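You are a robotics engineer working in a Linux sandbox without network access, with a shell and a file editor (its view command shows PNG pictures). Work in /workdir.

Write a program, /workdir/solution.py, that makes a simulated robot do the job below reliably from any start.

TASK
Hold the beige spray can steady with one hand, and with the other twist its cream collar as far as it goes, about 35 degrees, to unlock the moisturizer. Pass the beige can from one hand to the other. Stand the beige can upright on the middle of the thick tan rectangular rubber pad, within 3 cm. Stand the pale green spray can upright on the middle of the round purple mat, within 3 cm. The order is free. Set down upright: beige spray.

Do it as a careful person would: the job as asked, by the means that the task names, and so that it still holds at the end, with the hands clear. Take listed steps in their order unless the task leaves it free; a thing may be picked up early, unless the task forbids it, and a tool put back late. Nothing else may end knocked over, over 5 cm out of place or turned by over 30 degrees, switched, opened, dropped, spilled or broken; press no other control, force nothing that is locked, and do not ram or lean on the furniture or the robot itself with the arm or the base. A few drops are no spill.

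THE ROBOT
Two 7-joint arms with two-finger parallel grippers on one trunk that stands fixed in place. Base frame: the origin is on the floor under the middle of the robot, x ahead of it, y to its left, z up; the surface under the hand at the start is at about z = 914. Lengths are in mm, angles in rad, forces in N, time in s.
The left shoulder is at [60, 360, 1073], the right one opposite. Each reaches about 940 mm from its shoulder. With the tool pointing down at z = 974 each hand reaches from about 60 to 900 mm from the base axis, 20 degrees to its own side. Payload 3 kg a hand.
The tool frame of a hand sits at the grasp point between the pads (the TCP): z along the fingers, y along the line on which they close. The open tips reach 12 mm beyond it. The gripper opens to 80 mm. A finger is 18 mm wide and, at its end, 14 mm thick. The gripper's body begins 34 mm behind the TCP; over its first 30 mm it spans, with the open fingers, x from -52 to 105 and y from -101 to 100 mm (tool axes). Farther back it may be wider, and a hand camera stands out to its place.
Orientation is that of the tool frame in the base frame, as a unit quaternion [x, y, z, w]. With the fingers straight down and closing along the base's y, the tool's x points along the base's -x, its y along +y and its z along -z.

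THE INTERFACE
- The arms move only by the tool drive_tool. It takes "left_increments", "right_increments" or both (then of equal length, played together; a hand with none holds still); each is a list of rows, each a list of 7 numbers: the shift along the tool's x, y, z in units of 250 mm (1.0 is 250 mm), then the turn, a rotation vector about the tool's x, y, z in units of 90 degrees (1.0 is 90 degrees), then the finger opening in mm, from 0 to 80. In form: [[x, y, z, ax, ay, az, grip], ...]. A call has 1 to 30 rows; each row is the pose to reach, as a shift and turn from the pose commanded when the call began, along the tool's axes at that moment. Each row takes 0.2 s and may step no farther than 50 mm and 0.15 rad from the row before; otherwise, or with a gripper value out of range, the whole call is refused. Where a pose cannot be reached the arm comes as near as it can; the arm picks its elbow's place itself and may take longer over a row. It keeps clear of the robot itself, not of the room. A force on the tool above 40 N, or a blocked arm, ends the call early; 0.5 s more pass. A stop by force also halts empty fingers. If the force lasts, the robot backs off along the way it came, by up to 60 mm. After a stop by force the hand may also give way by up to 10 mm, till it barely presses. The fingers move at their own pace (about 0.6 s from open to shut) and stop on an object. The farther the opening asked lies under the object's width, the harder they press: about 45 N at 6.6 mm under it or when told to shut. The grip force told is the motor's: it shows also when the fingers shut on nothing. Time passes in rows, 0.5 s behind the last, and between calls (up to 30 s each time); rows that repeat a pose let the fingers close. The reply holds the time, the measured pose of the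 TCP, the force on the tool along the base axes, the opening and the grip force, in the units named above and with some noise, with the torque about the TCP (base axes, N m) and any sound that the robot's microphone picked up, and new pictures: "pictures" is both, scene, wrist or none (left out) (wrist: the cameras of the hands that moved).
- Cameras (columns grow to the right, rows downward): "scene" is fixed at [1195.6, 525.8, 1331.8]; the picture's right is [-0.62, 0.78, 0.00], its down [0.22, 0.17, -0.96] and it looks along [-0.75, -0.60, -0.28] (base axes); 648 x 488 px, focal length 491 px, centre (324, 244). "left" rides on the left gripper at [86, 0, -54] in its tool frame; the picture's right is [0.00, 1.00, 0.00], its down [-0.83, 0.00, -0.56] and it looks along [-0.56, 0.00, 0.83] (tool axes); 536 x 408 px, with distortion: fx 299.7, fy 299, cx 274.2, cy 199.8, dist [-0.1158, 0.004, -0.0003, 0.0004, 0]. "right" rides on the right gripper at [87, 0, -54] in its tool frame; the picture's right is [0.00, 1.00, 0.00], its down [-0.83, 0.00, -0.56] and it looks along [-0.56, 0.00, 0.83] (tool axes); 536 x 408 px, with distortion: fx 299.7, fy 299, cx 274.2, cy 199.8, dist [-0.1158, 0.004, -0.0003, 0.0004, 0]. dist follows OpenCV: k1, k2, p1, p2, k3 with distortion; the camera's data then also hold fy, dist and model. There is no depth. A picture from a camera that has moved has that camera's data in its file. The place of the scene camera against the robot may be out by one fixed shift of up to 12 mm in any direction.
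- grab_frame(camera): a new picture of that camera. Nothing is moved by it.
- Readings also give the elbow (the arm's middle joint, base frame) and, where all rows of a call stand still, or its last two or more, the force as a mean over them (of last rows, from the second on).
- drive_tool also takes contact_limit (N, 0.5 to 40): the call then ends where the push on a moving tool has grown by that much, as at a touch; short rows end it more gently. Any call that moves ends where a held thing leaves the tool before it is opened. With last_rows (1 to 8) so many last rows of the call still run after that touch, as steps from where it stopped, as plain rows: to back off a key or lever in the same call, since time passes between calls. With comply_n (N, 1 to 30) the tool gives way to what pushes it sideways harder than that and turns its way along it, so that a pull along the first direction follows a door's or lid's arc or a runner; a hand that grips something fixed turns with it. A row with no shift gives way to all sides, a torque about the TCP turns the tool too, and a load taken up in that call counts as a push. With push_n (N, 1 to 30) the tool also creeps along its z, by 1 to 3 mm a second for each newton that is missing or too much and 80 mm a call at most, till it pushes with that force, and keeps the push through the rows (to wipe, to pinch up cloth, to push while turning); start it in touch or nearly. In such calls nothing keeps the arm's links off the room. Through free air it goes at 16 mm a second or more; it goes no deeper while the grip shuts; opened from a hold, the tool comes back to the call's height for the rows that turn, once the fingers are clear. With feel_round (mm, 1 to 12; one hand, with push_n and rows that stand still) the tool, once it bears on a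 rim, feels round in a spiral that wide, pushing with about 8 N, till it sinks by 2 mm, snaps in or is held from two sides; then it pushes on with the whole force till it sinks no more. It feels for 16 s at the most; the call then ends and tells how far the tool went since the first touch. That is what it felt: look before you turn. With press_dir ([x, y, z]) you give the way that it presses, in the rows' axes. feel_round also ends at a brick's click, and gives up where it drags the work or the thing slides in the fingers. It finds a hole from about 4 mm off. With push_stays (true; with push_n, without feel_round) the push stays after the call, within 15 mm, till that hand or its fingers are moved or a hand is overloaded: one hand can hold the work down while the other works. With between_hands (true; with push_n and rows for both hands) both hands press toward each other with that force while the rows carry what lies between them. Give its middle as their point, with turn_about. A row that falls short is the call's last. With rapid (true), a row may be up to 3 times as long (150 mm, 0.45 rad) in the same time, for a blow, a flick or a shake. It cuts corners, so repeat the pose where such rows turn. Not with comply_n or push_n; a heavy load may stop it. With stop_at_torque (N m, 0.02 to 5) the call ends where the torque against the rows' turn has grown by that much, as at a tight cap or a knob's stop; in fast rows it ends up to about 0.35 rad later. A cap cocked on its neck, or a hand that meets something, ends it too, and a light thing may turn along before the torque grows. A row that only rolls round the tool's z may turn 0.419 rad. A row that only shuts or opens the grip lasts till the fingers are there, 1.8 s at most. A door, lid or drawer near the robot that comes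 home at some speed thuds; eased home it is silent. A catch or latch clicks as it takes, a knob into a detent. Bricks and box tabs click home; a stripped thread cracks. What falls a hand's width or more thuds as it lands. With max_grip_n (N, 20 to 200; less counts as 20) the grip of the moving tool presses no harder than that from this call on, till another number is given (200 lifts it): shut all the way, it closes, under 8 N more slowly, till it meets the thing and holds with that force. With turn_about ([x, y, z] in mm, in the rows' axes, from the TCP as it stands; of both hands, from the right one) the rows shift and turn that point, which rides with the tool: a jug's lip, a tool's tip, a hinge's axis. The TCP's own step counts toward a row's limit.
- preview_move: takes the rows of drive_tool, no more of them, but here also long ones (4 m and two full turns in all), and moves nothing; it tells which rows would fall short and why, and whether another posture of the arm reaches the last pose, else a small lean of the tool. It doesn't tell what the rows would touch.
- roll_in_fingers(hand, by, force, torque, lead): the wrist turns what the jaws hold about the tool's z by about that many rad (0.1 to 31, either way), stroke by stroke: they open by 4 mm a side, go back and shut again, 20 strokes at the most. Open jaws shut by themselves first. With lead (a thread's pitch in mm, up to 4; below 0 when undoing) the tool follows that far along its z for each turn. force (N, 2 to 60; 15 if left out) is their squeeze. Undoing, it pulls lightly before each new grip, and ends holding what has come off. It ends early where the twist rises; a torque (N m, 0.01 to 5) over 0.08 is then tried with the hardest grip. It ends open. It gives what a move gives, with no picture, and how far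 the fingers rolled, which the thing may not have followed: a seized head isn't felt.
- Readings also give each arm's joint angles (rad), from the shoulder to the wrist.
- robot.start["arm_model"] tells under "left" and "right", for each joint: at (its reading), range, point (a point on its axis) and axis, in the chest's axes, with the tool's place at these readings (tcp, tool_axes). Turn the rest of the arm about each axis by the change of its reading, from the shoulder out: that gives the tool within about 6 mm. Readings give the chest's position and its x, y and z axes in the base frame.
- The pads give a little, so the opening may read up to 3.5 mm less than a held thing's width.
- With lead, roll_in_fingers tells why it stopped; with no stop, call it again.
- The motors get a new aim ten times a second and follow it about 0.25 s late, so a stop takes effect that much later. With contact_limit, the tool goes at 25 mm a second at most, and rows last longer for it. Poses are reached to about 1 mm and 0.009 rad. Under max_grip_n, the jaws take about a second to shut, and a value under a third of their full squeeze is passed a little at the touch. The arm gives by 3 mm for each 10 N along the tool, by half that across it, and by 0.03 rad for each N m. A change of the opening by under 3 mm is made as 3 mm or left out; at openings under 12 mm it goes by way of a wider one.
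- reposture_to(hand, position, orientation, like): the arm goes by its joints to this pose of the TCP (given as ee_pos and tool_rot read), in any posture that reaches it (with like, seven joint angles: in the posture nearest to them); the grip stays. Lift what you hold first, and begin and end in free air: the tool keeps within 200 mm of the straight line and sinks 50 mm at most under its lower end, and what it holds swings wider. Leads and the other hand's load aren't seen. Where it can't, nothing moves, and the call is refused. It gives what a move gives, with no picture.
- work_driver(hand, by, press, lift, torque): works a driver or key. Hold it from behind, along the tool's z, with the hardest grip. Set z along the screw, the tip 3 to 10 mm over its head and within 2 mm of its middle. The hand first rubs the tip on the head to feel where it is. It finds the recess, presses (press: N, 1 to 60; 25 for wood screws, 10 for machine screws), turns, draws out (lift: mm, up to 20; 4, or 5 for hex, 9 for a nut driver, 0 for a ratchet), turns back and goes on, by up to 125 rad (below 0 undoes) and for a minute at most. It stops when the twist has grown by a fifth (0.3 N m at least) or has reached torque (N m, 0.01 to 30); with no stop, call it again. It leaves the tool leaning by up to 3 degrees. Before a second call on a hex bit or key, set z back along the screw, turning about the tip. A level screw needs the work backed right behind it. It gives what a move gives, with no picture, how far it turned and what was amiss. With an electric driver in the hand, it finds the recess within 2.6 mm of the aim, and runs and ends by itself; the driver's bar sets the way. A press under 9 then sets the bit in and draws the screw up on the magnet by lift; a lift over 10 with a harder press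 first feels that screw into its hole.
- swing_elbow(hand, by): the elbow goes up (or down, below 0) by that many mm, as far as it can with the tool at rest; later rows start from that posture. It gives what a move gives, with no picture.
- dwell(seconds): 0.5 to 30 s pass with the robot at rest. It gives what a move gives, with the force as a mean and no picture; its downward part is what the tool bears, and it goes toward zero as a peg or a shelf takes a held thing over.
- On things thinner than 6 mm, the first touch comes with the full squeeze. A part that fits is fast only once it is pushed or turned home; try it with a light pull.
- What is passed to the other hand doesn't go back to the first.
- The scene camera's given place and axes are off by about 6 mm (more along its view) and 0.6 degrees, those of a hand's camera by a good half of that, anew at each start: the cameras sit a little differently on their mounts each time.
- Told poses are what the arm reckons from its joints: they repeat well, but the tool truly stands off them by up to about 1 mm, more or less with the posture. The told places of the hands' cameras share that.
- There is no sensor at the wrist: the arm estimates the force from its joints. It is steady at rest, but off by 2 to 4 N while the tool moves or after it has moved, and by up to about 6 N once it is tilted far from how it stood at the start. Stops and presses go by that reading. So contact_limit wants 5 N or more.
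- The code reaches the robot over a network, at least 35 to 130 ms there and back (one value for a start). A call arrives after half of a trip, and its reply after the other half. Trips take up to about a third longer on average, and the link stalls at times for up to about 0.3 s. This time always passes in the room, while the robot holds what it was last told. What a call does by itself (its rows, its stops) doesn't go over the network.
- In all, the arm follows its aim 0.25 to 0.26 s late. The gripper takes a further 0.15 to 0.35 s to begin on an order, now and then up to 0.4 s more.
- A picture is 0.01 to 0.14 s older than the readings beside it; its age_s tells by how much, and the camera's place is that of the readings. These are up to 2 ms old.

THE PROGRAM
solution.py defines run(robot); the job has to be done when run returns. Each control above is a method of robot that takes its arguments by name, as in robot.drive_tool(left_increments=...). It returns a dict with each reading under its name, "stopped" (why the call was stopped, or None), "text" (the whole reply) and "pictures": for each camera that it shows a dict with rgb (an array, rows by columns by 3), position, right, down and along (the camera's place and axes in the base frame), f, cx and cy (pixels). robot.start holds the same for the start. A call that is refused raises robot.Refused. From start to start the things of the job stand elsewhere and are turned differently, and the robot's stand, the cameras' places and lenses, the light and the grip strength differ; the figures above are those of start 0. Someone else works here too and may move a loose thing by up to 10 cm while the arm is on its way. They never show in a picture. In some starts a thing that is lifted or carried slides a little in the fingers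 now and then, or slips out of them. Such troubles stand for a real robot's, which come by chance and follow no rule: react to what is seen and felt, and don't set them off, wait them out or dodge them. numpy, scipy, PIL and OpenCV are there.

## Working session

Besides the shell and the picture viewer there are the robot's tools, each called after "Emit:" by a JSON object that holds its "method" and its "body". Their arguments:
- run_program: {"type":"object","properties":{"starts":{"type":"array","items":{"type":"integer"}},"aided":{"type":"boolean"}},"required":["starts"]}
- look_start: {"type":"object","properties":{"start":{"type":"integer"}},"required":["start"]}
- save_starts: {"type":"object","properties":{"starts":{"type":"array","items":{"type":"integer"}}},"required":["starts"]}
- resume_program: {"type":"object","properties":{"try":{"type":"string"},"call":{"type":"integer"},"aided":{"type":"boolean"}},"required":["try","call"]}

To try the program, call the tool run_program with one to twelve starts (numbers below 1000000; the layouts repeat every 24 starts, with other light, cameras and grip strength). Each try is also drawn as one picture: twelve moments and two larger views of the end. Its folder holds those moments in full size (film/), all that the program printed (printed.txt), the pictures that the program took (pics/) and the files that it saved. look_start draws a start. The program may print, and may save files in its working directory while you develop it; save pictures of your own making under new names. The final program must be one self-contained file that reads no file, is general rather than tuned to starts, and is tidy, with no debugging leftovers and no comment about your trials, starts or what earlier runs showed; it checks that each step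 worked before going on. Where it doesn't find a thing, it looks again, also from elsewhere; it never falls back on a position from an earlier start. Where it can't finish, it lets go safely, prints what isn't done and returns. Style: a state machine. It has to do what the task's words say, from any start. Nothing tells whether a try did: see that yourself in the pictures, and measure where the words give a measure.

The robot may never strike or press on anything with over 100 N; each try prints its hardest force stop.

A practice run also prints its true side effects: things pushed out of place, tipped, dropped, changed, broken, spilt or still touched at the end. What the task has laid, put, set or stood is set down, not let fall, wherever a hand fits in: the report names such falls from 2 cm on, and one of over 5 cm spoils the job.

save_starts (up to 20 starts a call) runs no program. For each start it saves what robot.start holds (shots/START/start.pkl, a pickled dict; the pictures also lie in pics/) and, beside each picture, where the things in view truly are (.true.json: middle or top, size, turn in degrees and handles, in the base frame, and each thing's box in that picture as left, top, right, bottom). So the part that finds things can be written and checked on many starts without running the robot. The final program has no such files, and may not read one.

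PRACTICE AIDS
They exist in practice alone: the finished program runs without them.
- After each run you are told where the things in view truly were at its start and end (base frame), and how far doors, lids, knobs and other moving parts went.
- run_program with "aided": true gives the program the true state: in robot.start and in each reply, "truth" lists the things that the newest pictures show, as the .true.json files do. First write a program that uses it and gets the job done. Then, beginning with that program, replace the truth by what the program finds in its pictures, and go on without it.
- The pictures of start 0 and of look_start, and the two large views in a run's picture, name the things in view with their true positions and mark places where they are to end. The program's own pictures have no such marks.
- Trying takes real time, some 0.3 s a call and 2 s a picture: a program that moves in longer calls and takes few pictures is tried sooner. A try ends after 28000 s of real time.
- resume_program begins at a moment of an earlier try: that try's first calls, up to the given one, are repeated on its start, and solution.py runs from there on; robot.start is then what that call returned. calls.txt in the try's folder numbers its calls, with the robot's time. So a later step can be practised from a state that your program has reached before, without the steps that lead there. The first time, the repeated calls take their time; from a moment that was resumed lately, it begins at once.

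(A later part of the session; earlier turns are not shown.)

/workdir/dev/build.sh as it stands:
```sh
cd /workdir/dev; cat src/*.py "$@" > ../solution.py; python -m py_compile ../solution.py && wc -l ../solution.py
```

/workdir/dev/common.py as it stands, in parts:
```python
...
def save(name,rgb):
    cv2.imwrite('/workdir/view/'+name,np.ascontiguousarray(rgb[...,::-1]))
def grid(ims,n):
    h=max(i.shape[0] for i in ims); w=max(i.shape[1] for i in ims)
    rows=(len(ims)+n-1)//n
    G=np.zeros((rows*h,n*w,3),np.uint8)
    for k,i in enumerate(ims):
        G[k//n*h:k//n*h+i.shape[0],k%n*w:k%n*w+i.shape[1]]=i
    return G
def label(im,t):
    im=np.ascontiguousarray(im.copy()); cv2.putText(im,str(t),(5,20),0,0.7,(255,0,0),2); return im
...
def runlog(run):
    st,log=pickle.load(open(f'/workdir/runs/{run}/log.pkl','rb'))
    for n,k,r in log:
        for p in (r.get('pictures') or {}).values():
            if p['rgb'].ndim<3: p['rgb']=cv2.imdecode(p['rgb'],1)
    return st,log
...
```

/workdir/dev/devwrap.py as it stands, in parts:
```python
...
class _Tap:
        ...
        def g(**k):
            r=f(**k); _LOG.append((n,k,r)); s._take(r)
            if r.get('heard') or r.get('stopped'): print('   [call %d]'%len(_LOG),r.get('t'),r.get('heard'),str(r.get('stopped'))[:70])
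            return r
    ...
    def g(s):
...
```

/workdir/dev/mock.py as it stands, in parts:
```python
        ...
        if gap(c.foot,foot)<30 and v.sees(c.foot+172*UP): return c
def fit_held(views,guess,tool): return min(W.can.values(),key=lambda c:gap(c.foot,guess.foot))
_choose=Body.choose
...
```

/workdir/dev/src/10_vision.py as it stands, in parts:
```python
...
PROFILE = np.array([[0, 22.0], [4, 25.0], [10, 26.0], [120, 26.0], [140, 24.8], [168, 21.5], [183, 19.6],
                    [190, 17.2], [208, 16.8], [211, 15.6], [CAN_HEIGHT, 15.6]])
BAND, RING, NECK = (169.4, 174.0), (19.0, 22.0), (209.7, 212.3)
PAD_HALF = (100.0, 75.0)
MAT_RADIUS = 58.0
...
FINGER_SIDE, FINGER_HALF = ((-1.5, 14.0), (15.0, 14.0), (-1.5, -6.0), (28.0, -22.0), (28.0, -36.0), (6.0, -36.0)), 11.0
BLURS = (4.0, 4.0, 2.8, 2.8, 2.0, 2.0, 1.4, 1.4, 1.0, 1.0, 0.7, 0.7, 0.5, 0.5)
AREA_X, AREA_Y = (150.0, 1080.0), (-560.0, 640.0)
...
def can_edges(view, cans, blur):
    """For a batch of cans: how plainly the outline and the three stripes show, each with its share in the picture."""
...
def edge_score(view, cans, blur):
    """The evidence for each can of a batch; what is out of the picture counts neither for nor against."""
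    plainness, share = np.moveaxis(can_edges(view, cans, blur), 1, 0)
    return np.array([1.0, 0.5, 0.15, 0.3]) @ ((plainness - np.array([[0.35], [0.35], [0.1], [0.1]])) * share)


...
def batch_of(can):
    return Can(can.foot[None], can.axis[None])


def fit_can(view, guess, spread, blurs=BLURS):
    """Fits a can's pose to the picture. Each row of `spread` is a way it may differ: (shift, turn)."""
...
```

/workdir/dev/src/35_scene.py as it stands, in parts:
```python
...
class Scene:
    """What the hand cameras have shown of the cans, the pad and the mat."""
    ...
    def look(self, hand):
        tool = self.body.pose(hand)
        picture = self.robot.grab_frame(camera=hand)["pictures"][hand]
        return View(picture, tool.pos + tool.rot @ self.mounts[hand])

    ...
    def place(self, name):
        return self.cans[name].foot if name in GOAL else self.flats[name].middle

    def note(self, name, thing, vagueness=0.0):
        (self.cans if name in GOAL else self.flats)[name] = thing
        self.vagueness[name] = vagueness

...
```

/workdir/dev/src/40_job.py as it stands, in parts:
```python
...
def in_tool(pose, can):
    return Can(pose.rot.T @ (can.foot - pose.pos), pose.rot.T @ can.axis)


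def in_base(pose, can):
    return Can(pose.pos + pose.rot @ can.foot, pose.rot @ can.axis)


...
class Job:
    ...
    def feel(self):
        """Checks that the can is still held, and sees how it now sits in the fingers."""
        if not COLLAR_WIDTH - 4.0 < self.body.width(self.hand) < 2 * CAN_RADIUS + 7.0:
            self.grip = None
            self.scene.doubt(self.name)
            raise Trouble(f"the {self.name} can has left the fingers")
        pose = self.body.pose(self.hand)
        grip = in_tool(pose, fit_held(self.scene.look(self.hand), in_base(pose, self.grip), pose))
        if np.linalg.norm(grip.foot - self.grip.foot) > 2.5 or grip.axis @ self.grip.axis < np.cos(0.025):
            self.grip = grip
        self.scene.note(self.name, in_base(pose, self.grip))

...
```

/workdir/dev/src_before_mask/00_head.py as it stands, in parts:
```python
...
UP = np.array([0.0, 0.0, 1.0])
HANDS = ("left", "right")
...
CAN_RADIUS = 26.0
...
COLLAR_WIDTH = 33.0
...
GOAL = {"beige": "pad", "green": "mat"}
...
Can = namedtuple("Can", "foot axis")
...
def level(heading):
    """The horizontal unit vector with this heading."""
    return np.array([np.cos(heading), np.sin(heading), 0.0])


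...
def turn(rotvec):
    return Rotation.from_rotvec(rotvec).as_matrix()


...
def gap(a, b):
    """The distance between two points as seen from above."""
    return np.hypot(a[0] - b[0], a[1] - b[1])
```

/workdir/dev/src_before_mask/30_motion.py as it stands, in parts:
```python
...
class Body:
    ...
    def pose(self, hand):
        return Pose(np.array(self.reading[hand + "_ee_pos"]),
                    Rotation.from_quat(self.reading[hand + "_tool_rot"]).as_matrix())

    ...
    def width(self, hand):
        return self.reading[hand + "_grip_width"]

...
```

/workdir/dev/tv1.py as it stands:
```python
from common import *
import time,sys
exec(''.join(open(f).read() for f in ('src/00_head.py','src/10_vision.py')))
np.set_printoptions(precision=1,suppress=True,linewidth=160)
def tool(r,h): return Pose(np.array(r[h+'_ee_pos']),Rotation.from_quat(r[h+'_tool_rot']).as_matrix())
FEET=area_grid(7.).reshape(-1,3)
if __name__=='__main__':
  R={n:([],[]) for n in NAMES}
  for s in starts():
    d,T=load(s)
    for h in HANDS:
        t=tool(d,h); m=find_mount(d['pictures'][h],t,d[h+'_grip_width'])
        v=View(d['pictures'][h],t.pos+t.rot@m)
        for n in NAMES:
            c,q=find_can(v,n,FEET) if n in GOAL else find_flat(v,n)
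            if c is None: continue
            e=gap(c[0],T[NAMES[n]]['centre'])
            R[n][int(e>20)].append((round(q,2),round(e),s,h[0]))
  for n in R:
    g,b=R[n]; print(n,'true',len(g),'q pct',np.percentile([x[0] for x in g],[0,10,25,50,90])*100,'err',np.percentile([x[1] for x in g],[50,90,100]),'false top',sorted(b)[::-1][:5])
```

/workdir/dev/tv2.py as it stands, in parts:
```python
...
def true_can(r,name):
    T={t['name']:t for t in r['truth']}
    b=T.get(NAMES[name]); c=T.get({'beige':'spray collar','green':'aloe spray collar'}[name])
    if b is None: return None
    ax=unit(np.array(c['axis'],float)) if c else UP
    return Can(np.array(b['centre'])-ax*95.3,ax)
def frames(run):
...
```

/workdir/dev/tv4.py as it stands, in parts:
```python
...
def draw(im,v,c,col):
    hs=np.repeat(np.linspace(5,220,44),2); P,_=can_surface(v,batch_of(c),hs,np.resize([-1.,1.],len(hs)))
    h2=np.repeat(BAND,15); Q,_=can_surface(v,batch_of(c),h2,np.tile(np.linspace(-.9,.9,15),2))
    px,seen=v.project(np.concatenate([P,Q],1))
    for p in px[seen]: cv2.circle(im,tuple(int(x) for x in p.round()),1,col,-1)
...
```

```bash
cd /workdir/dev && cat > inject.py <<'E'

_scan=Scene.scan
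_ST={'state':None,'done':set(),'job':None}
def HOOK(s,n): _ST['state']=n; _ST['job']=s
def _scan2(s,names,hand):
    r=_scan(s,names,hand); j=_ST['job']
    if _ST['state']=='APPROACH' and j.name not in _ST['done']:
        _ST['done'].add(j.name); rng=np.random.default_rng(int(abs(s.place(j.name)[0])*100))
        for k in (j.name,GOAL[j.name]):
            for _ in range(100):
                d=level(rng.uniform(0,7))*rng.uniform(50,100); p=s.place(k)+d; R={'pad':110,'mat':60,'beige':45,'green':45}
                if all(gap(p,s.place(o))>R[k]+R[o] for o in R if o!=k) and 330<p[0]<900: break
            t=(s.cans if k in GOAL else s.flats)[k]; s.note(k,type(t)(t[0]+d,t[1]),s.vagueness[k]); print('Note belief shifted',k,d[:2].round())
    return r
Scene.scan=_scan2
E
sh build.sh devwrap.py inject.py
```

```text
1230 ../solution.py
```

Emit:
{"method": "run_program", "body": {"starts": [304,305,306,307,308,309,310,311]}}

```text
start 304: the program ran to its end; ended at 202 s after 131 calls; force stops 0; side effects: none; picture: runs/009_start304/film.png
truly, at the start (base frame, mm): moisturizer spray middle [450.0, -297.0, 1009.0], turned -12.0 degrees; spray collar middle [450.0, -297.0, 1111.0], turned to 0.0 degrees (shut 0.0, open 35.0); silicone swatch pad middle [400.0, -10.0, 920.0], turned -24.0 degrees; aloe moisturizer spray middle [544.0, 127.0, 1009.0], turned -83.0 degrees; silicone trivet middle [653.0, 286.0, 918.0], turned 145.0 degrees; spray button middle [450.0, -297.0, 1126.0], slid to -0.0 (shut 0.0, open 4.0); aloe spray button middle [544.0, 127.0, 1126.0], slid to -0.0 (shut 0.0, open 4.0); aloe spray collar middle [544.0, 127.0, 1111.0], turned to 0.0 degrees (shut 0.0, open 35.0)
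truly, at the end (base frame, mm): moisturizer spray middle [399.0, -19.0, 1021.0], turned -11.0 degrees; spray collar middle [399.0, -19.0, 1123.0], turned to 35.0 degrees (shut 0.0, open 35.0); silicone swatch pad middle [400.0, -10.0, 920.0], turned -24.0 degrees; aloe moisturizer spray middle [651.0, 284.0, 1018.0], turned -64.0 degrees; silicone trivet middle [653.0, 286.0, 918.0], turned 145.0 degrees; spray button middle [399.0, -19.0, 1138.0], slid to -0.0 (shut 0.0, open 4.0); aloe spray button middle [651.0, 284.0, 1135.0], slid to -0.0 (shut 0.0, open 4.0); aloe spray collar middle [651.0, 284.0, 1120.0], turned to 0.0 degrees (shut 0.0, open 35.0)
truly, parts that move: spray collar turns from 0 (shut) to 35 (open) degrees: 0 at the start, 0 to 35 on the way, 35 at the end; spray button slides from 0 (shut) to 4 (open) mm: -0 at the start, -0 to -0 on the way, -0 at the end; aloe spray button slides from 0 (shut) to 4 (open) mm: -0 at the start, -0 to -0 on the way, -0 at the end; aloe spray collar turns from 0 (shut) to 35 (open) degrees: 0 at the start, 0 to 0 on the way, 0 at the end; dishwasher start button slides from 0 (shut) to 2 (open) mm: -0 at the start, -0 to -0 on the way, -0 at the end; peninsula drawer slides from 0 (shut) to 390 (open) mm: 0 at the start, 0 to 0 on the way, 0 at the end
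Note belief shifted green [-2. 80.]
Note belief shifted mat [48. 38.]
Trouble in CLOSE_IN: the green can is not where it was seen
Note belief shifted beige [ 42. -56.]
Note belief shifted pad [-67. -45.]
Trouble in CLOSE_IN: the beige can is not where it was seen
Done: beige can 6 mm from the middle of the pad, green can 4 mm from the middle of the mat

start 305: the program ran to its end; ended at 184 s after 120 calls; force stops 0; side effects: none; picture: runs/009_start305/film.png
truly, at the start (base frame, mm): moisturizer spray middle [485.0, -126.0, 1009.0], turned -67.0 degrees; spray collar middle [485.0, -126.0, 1111.0], turned to 0.0 degrees (shut 0.0, open 35.0); silicone swatch pad middle [381.0, -22.0, 920.0], turned -52.0 degrees; aloe moisturizer spray middle [785.0, 219.0, 1009.0], turned 126.0 degrees; silicone trivet middle [837.0, 377.0, 918.0], turned -9.0 degrees; spray button middle [485.0, -126.0, 1126.0], slid to -0.0 (shut 0.0, open 4.0)
truly, at the end (base frame, mm): moisturizer spray middle [384.0, -20.0, 1021.0], turned -81.0 degrees; spray collar middle [384.0, -19.0, 1123.0], turned to 35.0 degrees (shut 0.0, open 35.0); silicone swatch pad middle [381.0, -22.0, 920.0], turned -52.0 degrees; aloe moisturizer spray middle [835.0, 375.0, 1018.0], turned 139.0 degrees; silicone trivet middle [837.0, 377.0, 918.0], turned -9.0 degrees; spray button middle [384.0, -19.0, 1137.0], slid to -0.0 (shut 0.0, open 4.0)
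truly, parts that move: spray collar turns from 0 (shut) to 35 (open) degrees: 0 at the start, 0 to 35 on the way, 35 at the end; spray button slides from 0 (shut) to 4 (open) mm: -0 at the start, -0 to -0 on the way, -0 at the end; aloe spray collar turns from 0 (shut) to 35 (open) degrees: 0 at the start, 0 to 0 on the way, 0 at the end; aloe spray button slides from 0 (shut) to 4 (open) mm: -0 at the start, -0 to -0 on the way, -0 at the end; dishwasher start button slides from 0 (shut) to 2 (open) mm: -0 at the start, -0 to -0 on the way, -0 at the end; peninsula drawer slides from 0 (shut) to 390 (open) mm: 0 at the start, 0 to 0 on the way, 0 at the end
Note belief shifted green [-81.  -7.]
Note belief shifted mat [ 8. 64.]
Trouble in CLOSE_IN: the green can is not where it was seen
Note belief shifted beige [ 70. -19.]
Note belief shifted pad [-26. -71.]
Trouble in CLOSE_IN: the beige can is not where it was seen
Done: beige can 5 mm from the middle of the pad, green can 4 mm from the middle of the mat

start 306: the program ran to its end; ended at 197 s after 138 calls; force stops 0; side effects: none; picture: runs/009_start306/film.png
truly, at the start (base frame, mm): moisturizer spray middle [554.0, -185.0, 1009.0], turned -33.0 degrees; spray collar middle [554.0, -185.0, 1111.0], turned to 0.0 degrees (shut 0.0, open 35.0); silicone swatch pad middle [414.0, -76.0, 920.0], turned -32.0 degrees; aloe moisturizer spray middle [651.0, -65.0, 1009.0], turned 48.0 degrees; silicone trivet middle [791.0, 313.0, 918.0], turned 16.0 degrees; spray button middle [554.0, -185.0, 1126.0], slid to -0.0 (shut 0.0, open 4.0); aloe spray button middle [651.0, -65.0, 1126.0], slid to -0.0 (shut 0.0, open 4.0); aloe spray collar middle [651.0, -65.0, 1111.0], turned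 to 0.0 degrees (shut 0.0, open 35.0)
truly, at the end (base frame, mm): moisturizer spray middle [412.0, -76.0, 1021.0], turned -28.0 degrees; spray collar middle [412.0, -76.0, 1123.0], turned to 35.0 degrees (shut 0.0, open 35.0); silicone swatch pad middle [414.0, -76.0, 920.0], turned -32.0 degrees; aloe moisturizer spray middle [793.0, 306.0, 1018.0], turned 80.0 degrees; silicone trivet middle [791.0, 313.0, 918.0], turned 16.0 degrees; spray button middle [412.0, -76.0, 1137.0], slid to -0.0 (shut 0.0, open 4.0); aloe spray button middle [793.0, 306.0, 1135.0], slid to -0.0 (shut 0.0, open 4.0); aloe spray collar middle [793.0, 306.0, 1120.0], turned to 0.0 degrees (shut 0.0, open 35.0)
truly, parts that move: spray collar turns from 0 (shut) to 35 (open) degrees: 0 at the start, 0 to 35 on the way, 35 at the end; spray button slides from 0 (shut) to 4 (open) mm: -0 at the start, -0 to -0 on the way, -0 at the end; aloe spray button slides from 0 (shut) to 4 (open) mm: -0 at the start, -0 to -0 on the way, -0 at the end; aloe spray collar turns from 0 (shut) to 35 (open) degrees: 0 at the start, 0 to 0 on the way, 0 at the end; peninsula drawer slides from 0 (shut) to 390 (open) mm: 0 at the start, 0 to 0 on the way, 0 at the end
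Note belief shifted green [-24.  74.]
Note belief shifted mat [ -9. -58.]
Trouble in CLOSE_IN: the green can is not where it was seen
Note belief shifted beige [26. 89.]
Note belief shifted pad [ 11. -94.]
Trouble in CLOSE_IN: the beige can is not where it was seen
Done: beige can 0 mm from the middle of the pad, green can 6 mm from the middle of the mat

start 307: the program ran to its end; ended at 205 s after 129 calls; force stops 0; side effects: none; picture: runs/009_start307/film.png
truly, at the start (base frame, mm): moisturizer spray middle [414.0, -268.0, 1009.0], turned 91.0 degrees; spray collar middle [414.0, -268.0, 1111.0], turned to 0.0 degrees (shut 0.0, open 35.0); silicone swatch pad middle [337.0, -91.0, 920.0], turned 99.0 degrees; aloe moisturizer spray middle [598.0, 25.0, 1009.0], turned 28.0 degrees; silicone trivet middle [677.0, 275.0, 918.0], turned 79.0 degrees; spray button middle [414.0, -268.0, 1126.0], slid to -0.0 (shut 0.0, open 4.0); aloe spray button middle [598.0, 25.0, 1126.0], slid to -0.0 (shut 0.0, open 4.0); aloe spray collar middle [598.0, 25.0, 1111.0], turned to 0.0 degrees (shut 0.0, open 35.0)
truly, at the end (base frame, mm): moisturizer spray middle [340.0, -96.0, 1021.0], turned 90.0 degrees; spray collar middle [340.0, -96.0, 1123.0], turned to 35.0 degrees (shut 0.0, open 35.0); silicone swatch pad middle [337.0, -91.0, 920.0], turned 99.0 degrees; aloe moisturizer spray middle [678.0, 275.0, 1018.0], turned 53.0 degrees; silicone trivet middle [677.0, 275.0, 918.0], turned 79.0 degrees; spray button middle [340.0, -96.0, 1137.0], slid to -0.0 (shut 0.0, open 4.0); aloe spray button middle [678.0, 275.0, 1135.0], slid to -0.0 (shut 0.0, open 4.0); aloe spray collar middle [678.0, 275.0, 1120.0], turned to 0.0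 degrees (shut 0.0, open 35.0)
truly, parts that move: spray collar turns from 0 (shut) to 35 (open) degrees: 0 at the start, 0 to 35 on the way, 35 at the end; spray button slides from 0 (shut) to 4 (open) mm: -0 at the start, -0 to -0 on the way, -0 at the end; aloe spray button slides from 0 (shut) to 4 (open) mm: -0 at the start, -0 to -0 on the way, -0 at the end; aloe spray collar turns from 0 (shut) to 35 (open) degrees: 0 at the start, 0 to 0 on the way, 0 at the end; peninsula drawer slides from 0 (shut) to 390 (open) mm: 0 at the start, 0 to 0 on the way, 0 at the end
Note belief shifted green [59. 40.]
Note belief shifted mat [ 52. -27.]
Trouble in CLOSE_IN: the green can is not where it was seen
Note belief shifted beige [39. 35.]
Note belief shifted pad [92. 31.]
Trouble in CLOSE_IN: the beige can is not where it was seen
Done: beige can 6 mm from the middle of the pad, green can 2 mm from the middle of the mat

start 308: the program ran to its end; ended at 222 s after 149 calls; force stops 0; side effects: none; picture: runs/009_start308/film.png
truly, at the start (base frame, mm): moisturizer spray middle [445.0, -291.0, 1009.0], turned -117.0 degrees; spray collar middle [445.0, -291.0, 1111.0], turned to 0.0 degrees (shut 0.0, open 35.0); silicone swatch pad middle [494.0, 51.0, 920.0], turned -146.0 degrees; aloe moisturizer spray middle [566.0, 185.0, 1009.0], turned 176.0 degrees; silicone trivet middle [870.0, 329.0, 918.0], turned -111.0 degrees; aloe spray button middle [566.0, 185.0, 1126.0], slid to -0.0 (shut 0.0, open 4.0); spray button middle [445.0, -291.0, 1126.0], slid to -0.0 (shut 0.0, open 4.0); aloe spray collar middle [566.0, 185.0, 1111.0], turned to 0.0 degrees (shut 0.0, open 35.0)
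truly, at the end (base frame, mm): moisturizer spray middle [491.0, 55.0, 1021.0], turned -117.0 degrees; spray collar middle [491.0, 55.0, 1123.0], turned to 35.0 degrees (shut 0.0, open 35.0); silicone swatch pad middle [494.0, 51.0, 920.0], turned -146.0 degrees; aloe moisturizer spray middle [865.0, 330.0, 1018.0], turned -152.0 degrees; silicone trivet middle [870.0, 329.0, 918.0], turned -111.0 degrees; spray button middle [491.0, 55.0, 1138.0], slid to -0.0 (shut 0.0, open 4.0)
truly, parts that move: spray collar turns from 0 (shut) to 35 (open) degrees: 0 at the start, 0 to 35 on the way, 35 at the end; aloe spray button slides from 0 (shut) to 4 (open) mm: -0 at the start, -0 to -0 on the way, -0 at the end; spray button slides from 0 (shut) to 4 (open) mm: -0 at the start, -0 to -0 on the way, -0 at the end; aloe spray collar turns from 0 (shut) to 35 (open) degrees: 0 at the start, 0 to 0 on the way, 0 at the end; dishwasher start button slides from 0 (shut) to 2 (open) mm: -0 at the start, -0 to -0 on the way, -0 at the end; peninsula drawer slides from 0 (shut) to 390 (open) mm: 0 at the start, 0 to 0 on the way, 0 at the end
Note belief shifted green [ 55. -41.]
Note belief shifted mat [-45. -29.]
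Trouble in CLOSE_IN: the green can is not where it was seen
Note belief shifted beige [-55.   9.]
Note belief shifted pad [32. 60.]
Trouble in CLOSE_IN: the beige can is not where it was seen
Done: beige can 9 mm from the middle of the pad, green can 7 mm from the middle of the mat

start 309: the program ran to its end; ended at 209 s after 169 calls; force stops 0; side effects: none; picture: runs/009_start309/film.png
truly, at the start (base frame, mm): moisturizer spray middle [494.0, -124.0, 1009.0], turned -53.0 degrees; spray collar middle [494.0, -124.0, 1111.0], turned to 0.0 degrees (shut 0.0, open 35.0); silicone swatch pad middle [503.0, 104.0, 920.0], turned 153.0 degrees; aloe moisturizer spray middle [702.0, 371.0, 1009.0], turned -72.0 degrees; silicone trivet middle [897.0, 381.0, 918.0], turned -173.0 degrees; spray button middle [494.0, -124.0, 1126.0], slid to -0.0 (shut 0.0, open 4.0); aloe spray button middle [702.0, 371.0, 1126.0], slid to -0.0 (shut 0.0, open 4.0); aloe spray collar middle [702.0, 371.0, 1111.0], turned to 0.0 degrees (shut 0.0, open 35.0)
truly, at the end (base frame, mm): moisturizer spray middle [502.0, -116.0, 1010.0], turned -48.0 degrees; spray collar middle [502.0, -116.0, 1111.0], turned to 0.0 degrees (shut 0.0, open 35.0); silicone swatch pad middle [503.0, 104.0, 920.0], turned 153.0 degrees; aloe moisturizer spray middle [900.0, 376.0, 1018.0], turned -57.0 degrees; silicone trivet middle [897.0, 381.0, 918.0], turned -173.0 degrees; spray button middle [502.0, -116.0, 1126.0], slid to -0.0 (shut 0.0, open 4.0)
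truly, parts that move: spray collar turns from 0 (shut) to 35 (open) degrees: 0 at the start, 0 to 0 on the way, 0 at the end; spray button slides from 0 (shut) to 4 (open) mm: -0 at the start, -0 to -0 on the way, -0 at the end; aloe spray button slides from 0 (shut) to 4 (open) mm: -0 at the start, -0 to -0 on the way, -0 at the end; aloe spray collar turns from 0 (shut) to 35 (open) degrees: 0 at the start, 0 to 0 on the way, 0 at the end; dishwasher start button slides from 0 (shut) to 2 (open) mm: -0 at the start, -0 to -0 on the way, -0 at the end; peninsula drawer slides from 0 (shut) to 390 (open) mm: 0 at the start, 0 to 0 on the way, 0 at the end
Note belief shifted green [44. 88.]
Note belief shifted mat [-10.  75.]
Trouble in CLOSE_IN: the green can is not where it was seen
Note belief shifted beige [ 55. -74.]
Note belief shifted pad [ 92. -17.]
Trouble in CLOSE_IN: the beige can is not where it was seen
Note slid to 126 beige right c70
Trouble in SET_DOWN: the beige can does not come to rest
Trouble in SET_DOWN: the beige can does not come to rest
Trouble in SET_DOWN: the beige can does not come to rest
Trouble in SET_DOWN: the beige can does not come to rest
Trouble in SET_DOWN: the beige can does not come to rest
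Trouble in SET_DOWN: the beige can does not come to rest
Trouble in SET_DOWN: the beige can does not come to rest
Trouble in SET_DOWN: the beige can does not come to rest
Trouble in SET_DOWN: the beige can does not come to rest
Trouble in SET_DOWN: the beige can does not come to rest
Trouble in SET_DOWN: the beige can does not come to rest
Trouble in SET_DOWN: the beige can does not come to rest
Trouble in SET_DOWN: the beige can does not come to rest
Not done: the beige can is not known to stand on the middle of the pad; the collar is not unlocked; the beige can has not changed hands

start 310: the program ran to its end; ended at 186 s after 122 calls; force stops 0; side effects: none; picture: runs/009_start310/film.png
truly, at the start (base frame, mm): moisturizer spray middle [368.0, -60.0, 1009.0], turned -8.0 degrees; spray collar middle [368.0, -60.0, 1111.0], turned to 0.0 degrees (shut 0.0, open 35.0); silicone swatch pad middle [578.0, 25.0, 920.0], turned -68.0 degrees; aloe moisturizer spray middle [724.0, 260.0, 1009.0], turned 149.0 degrees; silicone trivet middle [841.0, 192.0, 918.0], turned -19.0 degrees; spray button middle [368.0, -60.0, 1126.0], slid to -0.0 (shut 0.0, open 4.0); aloe spray button middle [724.0, 260.0, 1126.0], slid to -0.0 (shut 0.0, open 4.0); aloe spray collar middle [724.0, 260.0, 1111.0], turned to 0.0 degrees (shut 0.0, open 35.0)
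truly, at the end (base frame, mm): moisturizer spray middle [575.0, 27.0, 1021.0], turned -43.0 degrees; spray collar middle [575.0, 27.0, 1123.0], turned to 35.0 degrees (shut 0.0, open 35.0); silicone swatch pad middle [578.0, 25.0, 920.0], turned -68.0 degrees; aloe moisturizer spray middle [841.0, 197.0, 1018.0], turned 146.0 degrees; silicone trivet middle [841.0, 192.0, 918.0], turned -19.0 degrees; spray button middle [575.0, 27.0, 1138.0], slid to -0.0 (shut 0.0, open 4.0)
truly, parts that move: spray collar turns from 0 (shut) to 35 (open) degrees: 0 at the start, 0 to 35 on the way, 35 at the end; spray button slides from 0 (shut) to 4 (open) mm: -0 at the start, -0 to -0 on the way, -0 at the end; aloe spray button slides from 0 (shut) to 4 (open) mm: -0 at the start, -0 to -0 on the way, -0 at the end; aloe spray collar turns from 0 (shut) to 35 (open) degrees: 0 at the start, 0 to 0 on the way, 0 at the end; dishwasher start button slides from 0 (shut) to 2 (open) mm: -0 at the start, -0 to -0 on the way, -0 at the end; peninsula drawer slides from 0 (shut) to 390 (open) mm: 0 at the start, 0 to 0 on the way, 0 at the end
Note belief shifted green [-25. -67.]
Note belief shifted mat [ -4. -63.]
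Trouble in CLOSE_IN: the green can is not where it was seen
Note belief shifted beige [63. 21.]
Note belief shifted pad [-37.  60.]
Trouble in CLOSE_IN: the beige can is not where it was seen
Done: beige can 3 mm from the middle of the pad, green can 4 mm from the middle of the mat

start 311: the program ran to its end; ended at 227 s after 153 calls; force stops 0; side effects: none; picture: runs/009_start311/film.png
truly, at the start (base frame, mm): moisturizer spray middle [477.0, -226.0, 1009.0], turned -120.0 degrees; spray collar middle [477.0, -226.0, 1111.0], turned to 0.0 degrees (shut 0.0, open 35.0); silicone swatch pad middle [348.0, -62.0, 920.0], turned 72.0 degrees; aloe moisturizer spray middle [590.0, 257.0, 1009.0], turned -79.0 degrees; silicone trivet middle [778.0, 337.0, 918.0], turned -130.0 degrees; aloe spray button middle [590.0, 257.0, 1126.0], slid to -0.0 (shut 0.0, open 4.0); aloe spray collar middle [590.0, 257.0, 1111.0], turned to 0.0 degrees (shut 0.0, open 35.0); spray button middle [477.0, -226.0, 1126.0], slid to -0.0 (shut 0.0, open 4.0)
truly, at the end (base frame, mm): moisturizer spray middle [348.0, -65.0, 1021.0], turned -113.0 degrees; spray collar middle [348.0, -65.0, 1123.0], turned to 35.0 degrees (shut 0.0, open 35.0); silicone swatch pad middle [348.0, -62.0, 920.0], turned 72.0 degrees; aloe moisturizer spray middle [775.0, 335.0, 1018.0], turned -70.0 degrees; silicone trivet middle [778.0, 337.0, 918.0], turned -130.0 degrees; spray button middle [348.0, -65.0, 1138.0], slid to -0.0 (shut 0.0, open 4.0); aloe spray button middle [775.0, 335.0, 1135.0], slid to -0.0 (shut 0.0, open 4.0); aloe spray collar middle [775.0, 335.0, 1120.0], turned to 0.0 degrees (shut 0.0, open 35.0)
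truly, parts that move: spray collar turns from 0 (shut) to 35 (open) degrees: 0 at the start, 0 to 35 on the way, 35 at the end; aloe spray button slides from 0 (shut) to 4 (open) mm: -0 at the start, -0 to -0 on the way, -0 at the end; aloe spray collar turns from 0 (shut) to 35 (open) degrees: 0 at the start, 0 to 0 on the way, 0 at the end; spray button slides from 0 (shut) to 4 (open) mm: -0 at the start, -0 to -0 on the way, -0 at the end; dishwasher start button slides from 0 (shut) to 2 (open) mm: -0 at the start, -0 to -0 on the way, -0 at the end; peninsula drawer slides from 0 (shut) to 390 (open) mm: 0 at the start, 0 to 0 on the way, 0 at the end
Note belief shifted green [53. 20.]
Note belief shifted mat [ 72. -21.]
Trouble in CLOSE_IN: the green can is not where it was seen
Note belief shifted beige [30. 51.]
Note belief shifted pad [57. 30.]
Trouble in CLOSE_IN: the beige can is not where it was seen
Note slid to 128 beige right c77
Done: beige can 1 mm from the middle of the pad, green can 5 mm from the middle of the mat
```

```bash
cd /workdir/dev && grep -v "see c" ../runs/009_start309/trace.txt | cut -c1-150 | sed -n '36,62p'; cat tv7.py | head -30; python - <<'E'
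from common import *
st,log=runlog('009_start309')
np.set_printoptions(precision=1,suppress=True)
for i in range(62,90):
    n,k,r=log[i]
    if 'right_ee_pos' in r: print(i+1,n,r['t'],np.array(r['right_ee_pos']),np.array(r['right_ft_force']),r['right_grip_width'],len(k.get('right_increments') or []),k.get('contact_limit'),(r['stopped'] or '')[:30])
    else: print(i+1,n,k)
E
```

```text
RECOVER>SURVEY c53 t82 beige/right w79.9,79.9
SURVEY>CHOOSE c53 t88 beige/right w79.9,79.9 pad [501. 103.] mat [897. 382.] beige [ 496. -127.] green [901. 377.]
CHOOSE>APPROACH c56 t88 beige/right w79.9,79.9
APPROACH>CLOSE_IN c56 t96 beige/right w79.9,79.9 pad [501. 103.] mat [897. 382.] beige [ 496. -127.] green [901. 377.]
CLOSE_IN>CLOSE_IN c58 t98 beige/right w79.9,79.9 pad [501. 103.] mat [897. 382.] beige [ 492. -124.] green [901. 377.]
CLOSE_IN>CLOSE_IN c60 t100 beige/right w79.9,79.9 pad [501. 103.] mat [897. 382.] beige [ 493. -123.] green [901. 377.]
CLOSE_IN>CLOSE_IN c62 t102 beige/right w79.9,79.9 pad [501. 103.] mat [897. 382.] beige [ 493. -124.] green [901. 377.]
CLOSE_IN>GRASP c64 t102 beige/right w79.9,79.9 pad [501. 103.] mat [897. 382.] beige [ 494. -125.] green [901. 377.]
GRASP>CARRY c65 t104 beige/right w79.9,51.1 h112.8 tilt0.0 z0
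CARRY>CARRY c66 t107 beige/right w79.9,51.1 h112.2 tilt1.1 z1
CARRY>CARRY c68 t110 beige/right w79.9,46.6 h114.7 tilt0.8 z40
Note slid to 126 beige right c70
CARRY>AIM c70 t110 beige/right w79.9,46.6 h126.4 tilt3.4 z29
AIM>SET_DOWN c71 t110 beige/right w79.9,46.6 h126.4 tilt3.4 z29 pad [501. 103.] mat [897. 382.] beige [ 489. -104.] green [901. 377.]
   [call 74] 113.4 None stopped in row 2 (right hand): the force on the tool changed by as muc
   [call 76] 115.3 None stopped in row 3 (right hand): the force on the tool changed by as muc
   [call 78] 117.2 None stopped in row 3 (right hand): the force on the tool changed by as muc
Trouble in SET_DOWN: the beige can does not come to rest
RECOVER>SET_DOWN c80 t117 beige/right w79.9,46.6 h125.0 tilt12.8 z38
   [call 82] 122.0 None stopped in row 5 (right hand): the force on the tool changed by as muc
   [call 84] 123.9 None stopped in row 3 (right hand): the force on the tool changed by as muc
   [call 86] 125.9 None stopped in row 4 (right hand): the force on the tool changed by as muc
Trouble in SET_DOWN: the beige can does not come to rest
RECOVER>SET_DOWN c88 t126 beige/right w79.9,46.6 h130.2 tilt1.7 z25
   [call 89] 128.4 None stopped in row 3 (right hand): the force on the tool changed by as muc
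   [call 91] 130.3 None stopped in row 3 (right hand): the force on the tool changed by as muc
   [call 93] 132.3 None stopped in row 3 (right hand): the force on the tool changed by as muc
from tv4 import *
ims=[]
def show(v,n,tag):
    im=v.picture['rgb'].copy()
    if n in GOAL:
        c,q=find_can(v,n,FEET); draw(im,v,c,(0,0,255)); print(tag,c.foot,can_edges(v,batch_of(c),1.)[...,0].ravel()*10,np.ravel(colour_score(v,batch_of(c),v.likeness(n)))*10)
    else:
        c,q=find_flat(v,n); g=area_grid(2.)+UP*12; px,seen=v.project(g[np.abs(outside(n,c,g))<1])
        for p in px[seen]: cv2.circle(im,tuple(int(x) for x in p.round()),0,(0,0,255),-1)
    ims.append(label(im,f'{tag} {n} {q:.2f}'))
for a in sys.argv[1:]:
    run,k,n=a.split(':')
    if k in HANDS:
        d,T=load(int(run)); t=tool(d,k); show(View(d['pictures'][k],t.pos+t.rot@find_mount(d['pictures'][k],t,80)),n,run)
    else:
        for i,h,t,v,r,last in frames(run):
            if i==int(k): show(v,n,run[2:]+' '+k)
save('sheet.png',grid(ims,min(3,len(ims))))
63 drive_tool 101.8 [ 494.4 -125.9 1026.8] [-1.2 -3.   0.8] 79.9 4 None 
64 grab_frame {'camera': 'right'}
65 drive_tool 104.0 [ 494.3 -126.1 1026.8] [-1.7 -3.2  1.2] 51.1 1 None 
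66 grab_frame {'camera': 'right'}
67 drive_tool 106.7 [ 494.2 -125.9 1068.7] [-1.5 -1.9 -1.9] 51.1 7 None 
68 grab_frame {'camera': 'right'}
69 drive_tool 109.5 [ 494.8 -103.2 1069.3] [ 0.2 -0.6  0.3] 46.6 3 None 
70 grab_frame {'camera': 'right'}
71 grab_frame {'camera': 'left'}
72 grab_frame {'camera': 'right'}
73 drive_tool 112.3 [ 489.1 -108.3 1070.4] [-2.3 -0.6  6. ] 46.6 3 None 
74 drive_tool 113.4 [ 488.7 -108.2 1070.4] [-1.4  0.5  1.8] 46.6 25 6.0 stopped in row 2 (right hand):
75 grab_frame {'camera': 'right'}
76 drive_tool 115.3 [ 488.9 -108.1 1070.4] [-1.3  0.4  2.5] 46.6 25 9.0 stopped in row 3 (right hand):
77 grab_frame {'camera': 'right'}
78 drive_tool 117.2 [ 489.2 -107.8 1070.4] [-1.5  0.6  2.2] 46.6 27 12.0 stopped in row 3 (right hand):
79 grab_frame {'camera': 'right'}
80 grab_frame {'camera': 'right'}
81 drive_tool 120.3 [ 476.   -85.3 1077.3] [-2.4 -0.8 -2. ] 46.6 6 None 
82 drive_tool 122.0 [ 476.1  -84.6 1069.7] [-1.1 -1.1  1.7] 46.6 28 6.0 stopped in row 5 (right hand):
83 grab_frame {'camera': 'right'}
84 drive_tool 123.9 [ 476.1  -84.4 1069.7] [-0.3 -1.3  2.3] 46.6 23 9.0 stopped in row 3 (right hand):
85 grab_frame {'camera': 'right'}
86 drive_tool 125.9 [ 476.1  -84.6 1069.7] [-1.3 -1.   1.5] 46.6 23 12.0 stopped in row 4 (right hand):
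87 grab_frame {'camera': 'right'}
88 grab_frame {'camera': 'right'}
89 drive_tool 128.4 [ 476.1  -84.6 1069.7] [-1.2 -1.   1.2] 46.6 23 6.0 stopped in row 3 (right hand):
90 grab_frame {'camera': 'right'}
```

```bash
cd /workdir/dev && cat tv4.py | head -20; cat > tv12.py <<'E'
from tv4 import *
ims=[]; run=sys.argv[1]; ks=eval(sys.argv[2]); g=None
for i,h,t,v,r,last in frames(run):
    if i in ks:
        if g is None:
            ax=t.rot.T@UP; g=Can(t.rot.T@(np.r_[t.pos[:2],914]-t.pos)+[0,0,2.5],ax)
        c=fit_held(v,Can(t.pos+t.rot@g.foot,t.rot@g.axis),t); g=Can(t.rot.T@(c.foot-t.pos),t.rot.T@c.axis)
        im=v.picture['rgb'].copy(); draw(im,v,c,(255,0,0)); ims.append(label(im,f'{i} h{-g.foot@g.axis:.0f} w{last[h+"_grip_width"]}'))
        print(i,v.picture.get('age_s'),g,can_edges(v,batch_of(c),.7)[...,0].ravel()*10,edge_score(v,batch_of(c),.7))
save('sheet.png',grid(ims,3))
E
python tv12.py 009_start309 "[66,68,70,72,75,80]"
```

```text
from tv2 import *
def draw(im,v,c,col):
    hs=np.repeat(np.linspace(5,220,44),2); P,_=can_surface(v,batch_of(c),hs,np.resize([-1.,1.],len(hs)))
    h2=np.repeat(BAND,15); Q,_=can_surface(v,batch_of(c),h2,np.tile(np.linspace(-.9,.9,15),2))
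    px,seen=v.project(np.concatenate([P,Q],1))
    for p in px[seen]: cv2.circle(im,tuple(int(x) for x in p.round()),1,col,-1)
if __name__=='__main__':
  ims=[]
  for a in sys.argv[1:]:
    run,ks=a.split(':'); ks=list(map(int,ks.split(','))); prev={}
    for i,h,t,v,r,last in frames(run):
        for name in GOAL:
            tc=true_can(r,name)
            if tc is None: continue
            loc=t.rot.T@(tc.foot-t.pos); w=last[h+'_grip_width']
            if abs(t.rot[2,2])<.5 and abs(loc[1])<30 and loc[2]<170 and 30<w<58:
                g=prev.get(h,Can(t.rot.T@(tc.foot-t.pos),t.rot.T@tc.axis))
                c=fit_held(v,Can(t.pos+t.rot@g.foot,t.rot@g.axis),t); prev[h]=Can(t.rot.T@(c.foot-t.pos),t.rot.T@c.axis)
                if i in ks:
                    im=v.picture['rgb'].copy(); draw(im,v,tc,(255,0,0)); draw(im,v,c,(0,0,255)); ims.append(label(im,f'{run} {i} w{w}'))
66 0.024 Can(foot=array([-111.7,   -1. ,   11.5]), axis=array([ 1. ,  0. , -0.1])) [ 5.9  5.6  7.3 10.   0.   0.   0.   0. ] [0.3]
68 0.048 Can(foot=array([-114.4,   -1. ,    7.5]), axis=array([ 1. ,  0. , -0.1])) [ 6.1  5.6  7.8 10.   0.   0.   0.   0. ] [0.4]
70 0.036 Can(foot=array([-125.6,   -8.4,   13.8]), axis=array([ 1. ,  0.1, -0.1])) [ 3.9  6.7  5.7 10.   0.   0.   5.9  8.9] [0.3]
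72 0.04 Can(foot=array([-125.7,   -8. ,   12.1]), axis=array([ 1.,  0., -0.])) [ 4.   6.5  5.8 10.   0.   0.   5.7  8.9] [0.3]
75 0.025 Can(foot=array([-125.6,  -10.5,   18.9]), axis=array([ 1. ,  0.1, -0.1])) [ 4.4  7.3  6.1 10.   0.   0.   3.5 10. ] [0.3]
80 0.02 Can(foot=array([-125.4,  -10.9,   19.4]), axis=array([ 1. ,  0.1, -0.1])) [ 4.3  7.3  6.  10.   0.   0.   3.6 10. ] [0.3]
```

View /workdir/view/sheet.png

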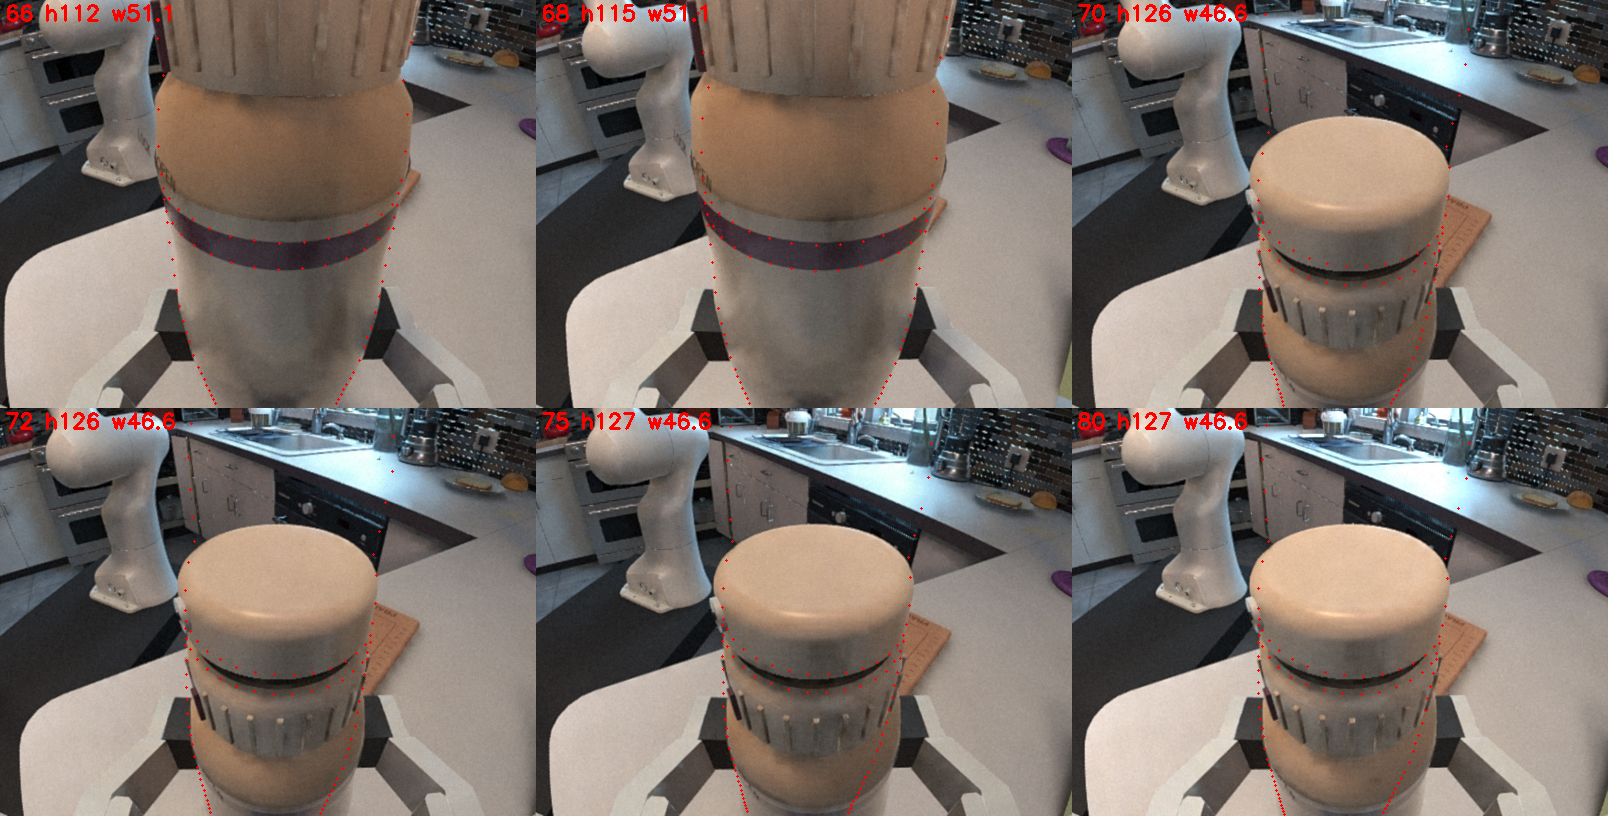

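```bash
cd /workdir/dev && cat > wd.py <<'E'
from tv2 import *
import re
rows=[]
for run in sorted(os.listdir('../runs')):
    f=f'../runs/{run}/trace.txt'
    if not os.path.exists(f): continue
    w0={}
    for l in open(f):
        m=re.match(r'(\w+)>(\w+) c(\d+) t\d+ (\w+)/(\w+) w([\d.]+),([\d.]+) h([\d.]+) tilt([\d.]+) z(-?\d+)',l)
        if not m: continue
        a,b,c,name,hand,wl,wr,h,tilt,z=m.groups(); w=float(wl if hand=='left' else wr)
        if a in('GRASP','HAND_OVER'): w0[hand]=w
        if a in('SET_DOWN','AIM') and hand in w0: rows.append((float(h),round(w0[hand]-w,1),w0[hand],run,c,int(z)))
seen=set()
for r in sorted(rows):
    k=(round(r[0]/3),r[1])
    if k not in seen and (r[0]>116 or abs(r[1])>.2): print(r)
    seen.add(k)
print('w0',np.percentile([r[2] for r in rows],[0,10,50,90,100]))
for run in sorted(os.listdir('../runs')):
    if not run.startswith('005'): continue
    st,log=runlog(run); last=st; seen=set()
    for i,(n,k,r) in enumerate(log):
        if 'left_ee_pos' in r: last=r
        if not r.get('truth'): continue
        for h in HANDS:
            w=last[h+'_grip_width']; t=tool(last,h)
            for name in GOAL:
                tc=true_can(r,name)
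                if tc is not None and 40<w<56 and gap(tc.foot,t.pos)<20:
                    hh=(t.pos-tc.foot)@tc.axis
                    if hh>118 and (round(hh/3),w) not in seen: seen.add((round(hh/3),w)); print(run,i,name,h,round(hh),w)
E
python wd.py
```

```text
(74.5, -0.3, 51.0, '007_start113', '94', 10)
(122.5, 0.0, 51.2, '006_start9', '75', 11)
(126.4, 0.0, 51.2, '007_start122', '63', 29)
(126.4, 4.5, 51.1, '009_start309', '71', 29)
(127.3, 0.2, 51.4, '006_start12', '47', 43)
(127.9, 0.3, 51.3, '009_start311', '78', 27)
(129.0, 0.0, 51.3, '007_start123', '39', 43)
(143.7, 2.2, 51.2, '008_start225', '19', 0)
w0 [51.  51.1 51.3 51.5 51.8]
005_start12 32 beige right 120 51.0
005_start5 10 green left 140 50.3
005_start5 12 green left 140 49.9
005_start5 48 beige right 155 48.0
005_start5 50 beige right 155 47.6
005_start9 8 green left 141 49.3
005_start9 18 green left 146 48.4
```

```bash
cd /workdir/dev && export OMP_NUM_THREADS=1 && python - <<'E'
p='src/10_vision.py'; s=open(p).read()
a=s.index('def fit_held(')
s=s[:a]+'''def fit_held(view, guess, tool, width):
    """The pose of a can that was last seen as `guess` and may since have slid or swung in the fingers.

    The can tapers toward its top, so the width between the jaws rules out some grip heights.
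    """
    def score(cans, blur):
        heights = ((tool.pos - cans.foot) * cans.axis).sum(axis=1)
        misfit = np.abs(2 * np.interp(heights - 7.0, *PROFILE.T) - PAD_GIVE - width)
        return edge_score(view, cans, blur) - 0.15 * np.maximum(misfit - 1.2, 0.0)

    _, closing, ahead = tool.rot.T
    swings = np.arange(-0.18, 0.19, 0.06)
    changes = np.array(list(itertools.product(np.arange(-10.0, 66.0, 2.0), (-4.0, 0.0, 4.0), swings, swings)))
    swing = turn(changes[:, 2:3] * closing + changes[:, 3:] * ahead)
    feet = guess.foot - changes[:, :1] * guess.axis - tool.pos
    cans = Can(tool.pos + np.einsum("nij,nj->ni", swing, feet) + changes[:, 1:2] * ahead, swing @ guess.axis)
    starts = [guess] + [Can(cans.foot[i], cans.axis[i]) for i in np.argsort(-score(cans, 1.4))[:2]]
    still = np.zeros(3)
    spread = [[*3.0 * guess.axis, *still], [*3.0 * ahead, *still], [*1.5 * closing, *still],
              [*still, *0.05 * closing], [*still, *0.04 * ahead]]
    fits = [fit_can(view, start, spread, BLURS[4:]) for start in starts]
    can = max(fits, key=lambda fit: score(batch_of(fit), 0.7)[0])
    _, band, _, neck = can_edges(view, batch_of(can), 0.7)[..., 0].prod(axis=1)
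    if max(band, neck) < 0.3:
        # With the stripes out of the picture, the outline alone doesn't show a slide.
        return Can(can.foot + can.axis * ((guess.foot - can.foot) @ can.axis), can.axis)
    return can


'''
s=s.replace("PAD_HALF = (100.0, 75.0)","PAD_HALF = (100.0, 75.0)")
s=s.replace("BLURS = (","# How much less than a can's width the jaws read.\nPAD_GIVE = 0.7\nBLURS = (",1)
open(p,'w').write(s)
p='src/40_job.py'; s=open(p).read()
s=s.replace('''        if not COLLAR_WIDTH - 4.0 < self.body.width(self.hand) < 2 * CAN_RADIUS + 7.0:
''','''        pose, width = self.body.pose(self.hand), self.body.width(self.hand)
        if not COLLAR_WIDTH - 4.0 < width < 2 * CAN_RADIUS + 7.0:
''')
s=s.replace('''        pose = self.body.pose(self.hand)
        grip = in_tool(pose, fit_held(self.scene.look(self.hand), in_base(pose, self.grip), pose))
''','''        grip = in_tool(pose, fit_held(self.scene.look(self.hand), in_base(pose, self.grip), pose, width))
''')
open(p,'w').write(s)
for f in ('tv2.py','tv4.py','tv12.py'):
    s=open(f).read(); s=s.replace("t.rot@g.axis),t)","t.rot@g.axis),t,last[h+'_grip_width'])"); open(f,'w').write(s)
s=open('mock.py').read(); s=s.replace("def fit_held(views,guess,tool)","def fit_held(views,guess,tool,width)"); open('mock.py','w').write(s)
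E
tail -c 300 src_before_mask/10_vision.py | cat -A | tail -4; python tv12.py 009_start309 "[66,68,70,72,75,80,83,88,94]"
```

```text
    if can_edges(view, batch_of(can), 0.7)[1].prod() < 0.3:$
        # With the band out of the picture, the outline alone doesn't show a slide.$
        return Can(can.foot + can.axis * ((guess.foot - can.foot) @ can.axis), can.axis)$
    return can$
66 0.024 Can(foot=array([-111.7,   -1. ,   11.5]), axis=array([ 1. ,  0. , -0.1])) [ 5.9  5.6  7.3 10.   0.   0.   0.   0. ] [0.3]
68 0.048 Can(foot=array([-114.4,   -1. ,    7.5]), axis=array([ 1. ,  0. , -0.1])) [ 6.1  5.6  7.8 10.   0.   0.   0.   0. ] [0.4]
70 0.036 Can(foot=array([-155. ,   -3.4,   13.9]), axis=array([ 1. ,  0. , -0.1])) [ 4.6  4.4  2.9 10.   0.   0.   5.8 10. ] [0.2]
72 0.04 Can(foot=array([-159.3,   -3.9,    9.5]), axis=array([ 1. ,  0. , -0.1])) [ 3.7  4.4  3.1 10.   0.   0.   6.9 10. ] [0.2]
75 0.025 Can(foot=array([-159. ,   -3.8,    9.8]), axis=array([ 1. ,  0. , -0.1])) [ 3.5  4.4  3.6 10.   0.   0.   6.8 10. ] [0.2]
80 0.02 Can(foot=array([-152.5,   -2.9,   17.9]), axis=array([ 1. ,  0. , -0.1])) [ 4.5  4.6  3.8 10.   0.   0.   5.6 10. ] [0.2]
83 0.047 Can(foot=array([-156.2,    0.1,    1.9]), axis=array([ 1.,  0., -0.])) [ 5.   3.8  2.2  8.3  0.   0.   6.4 10. ] [0.2]
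88 0.023 Can(foot=array([-154.2,   -3.7,   14.4]), axis=array([ 1. ,  0. , -0.1])) [ 5.1  4.4  2.3 10.   0.   0.   6.2 10. ] [0.2]
94 0.033 Can(foot=array([-153.2,   -2.5,   12.9]), axis=array([ 1. ,  0. , -0.1])) [ 4.8  4.4  2.7 10.   0.   0.   5.9 10. ] [0.2]
```

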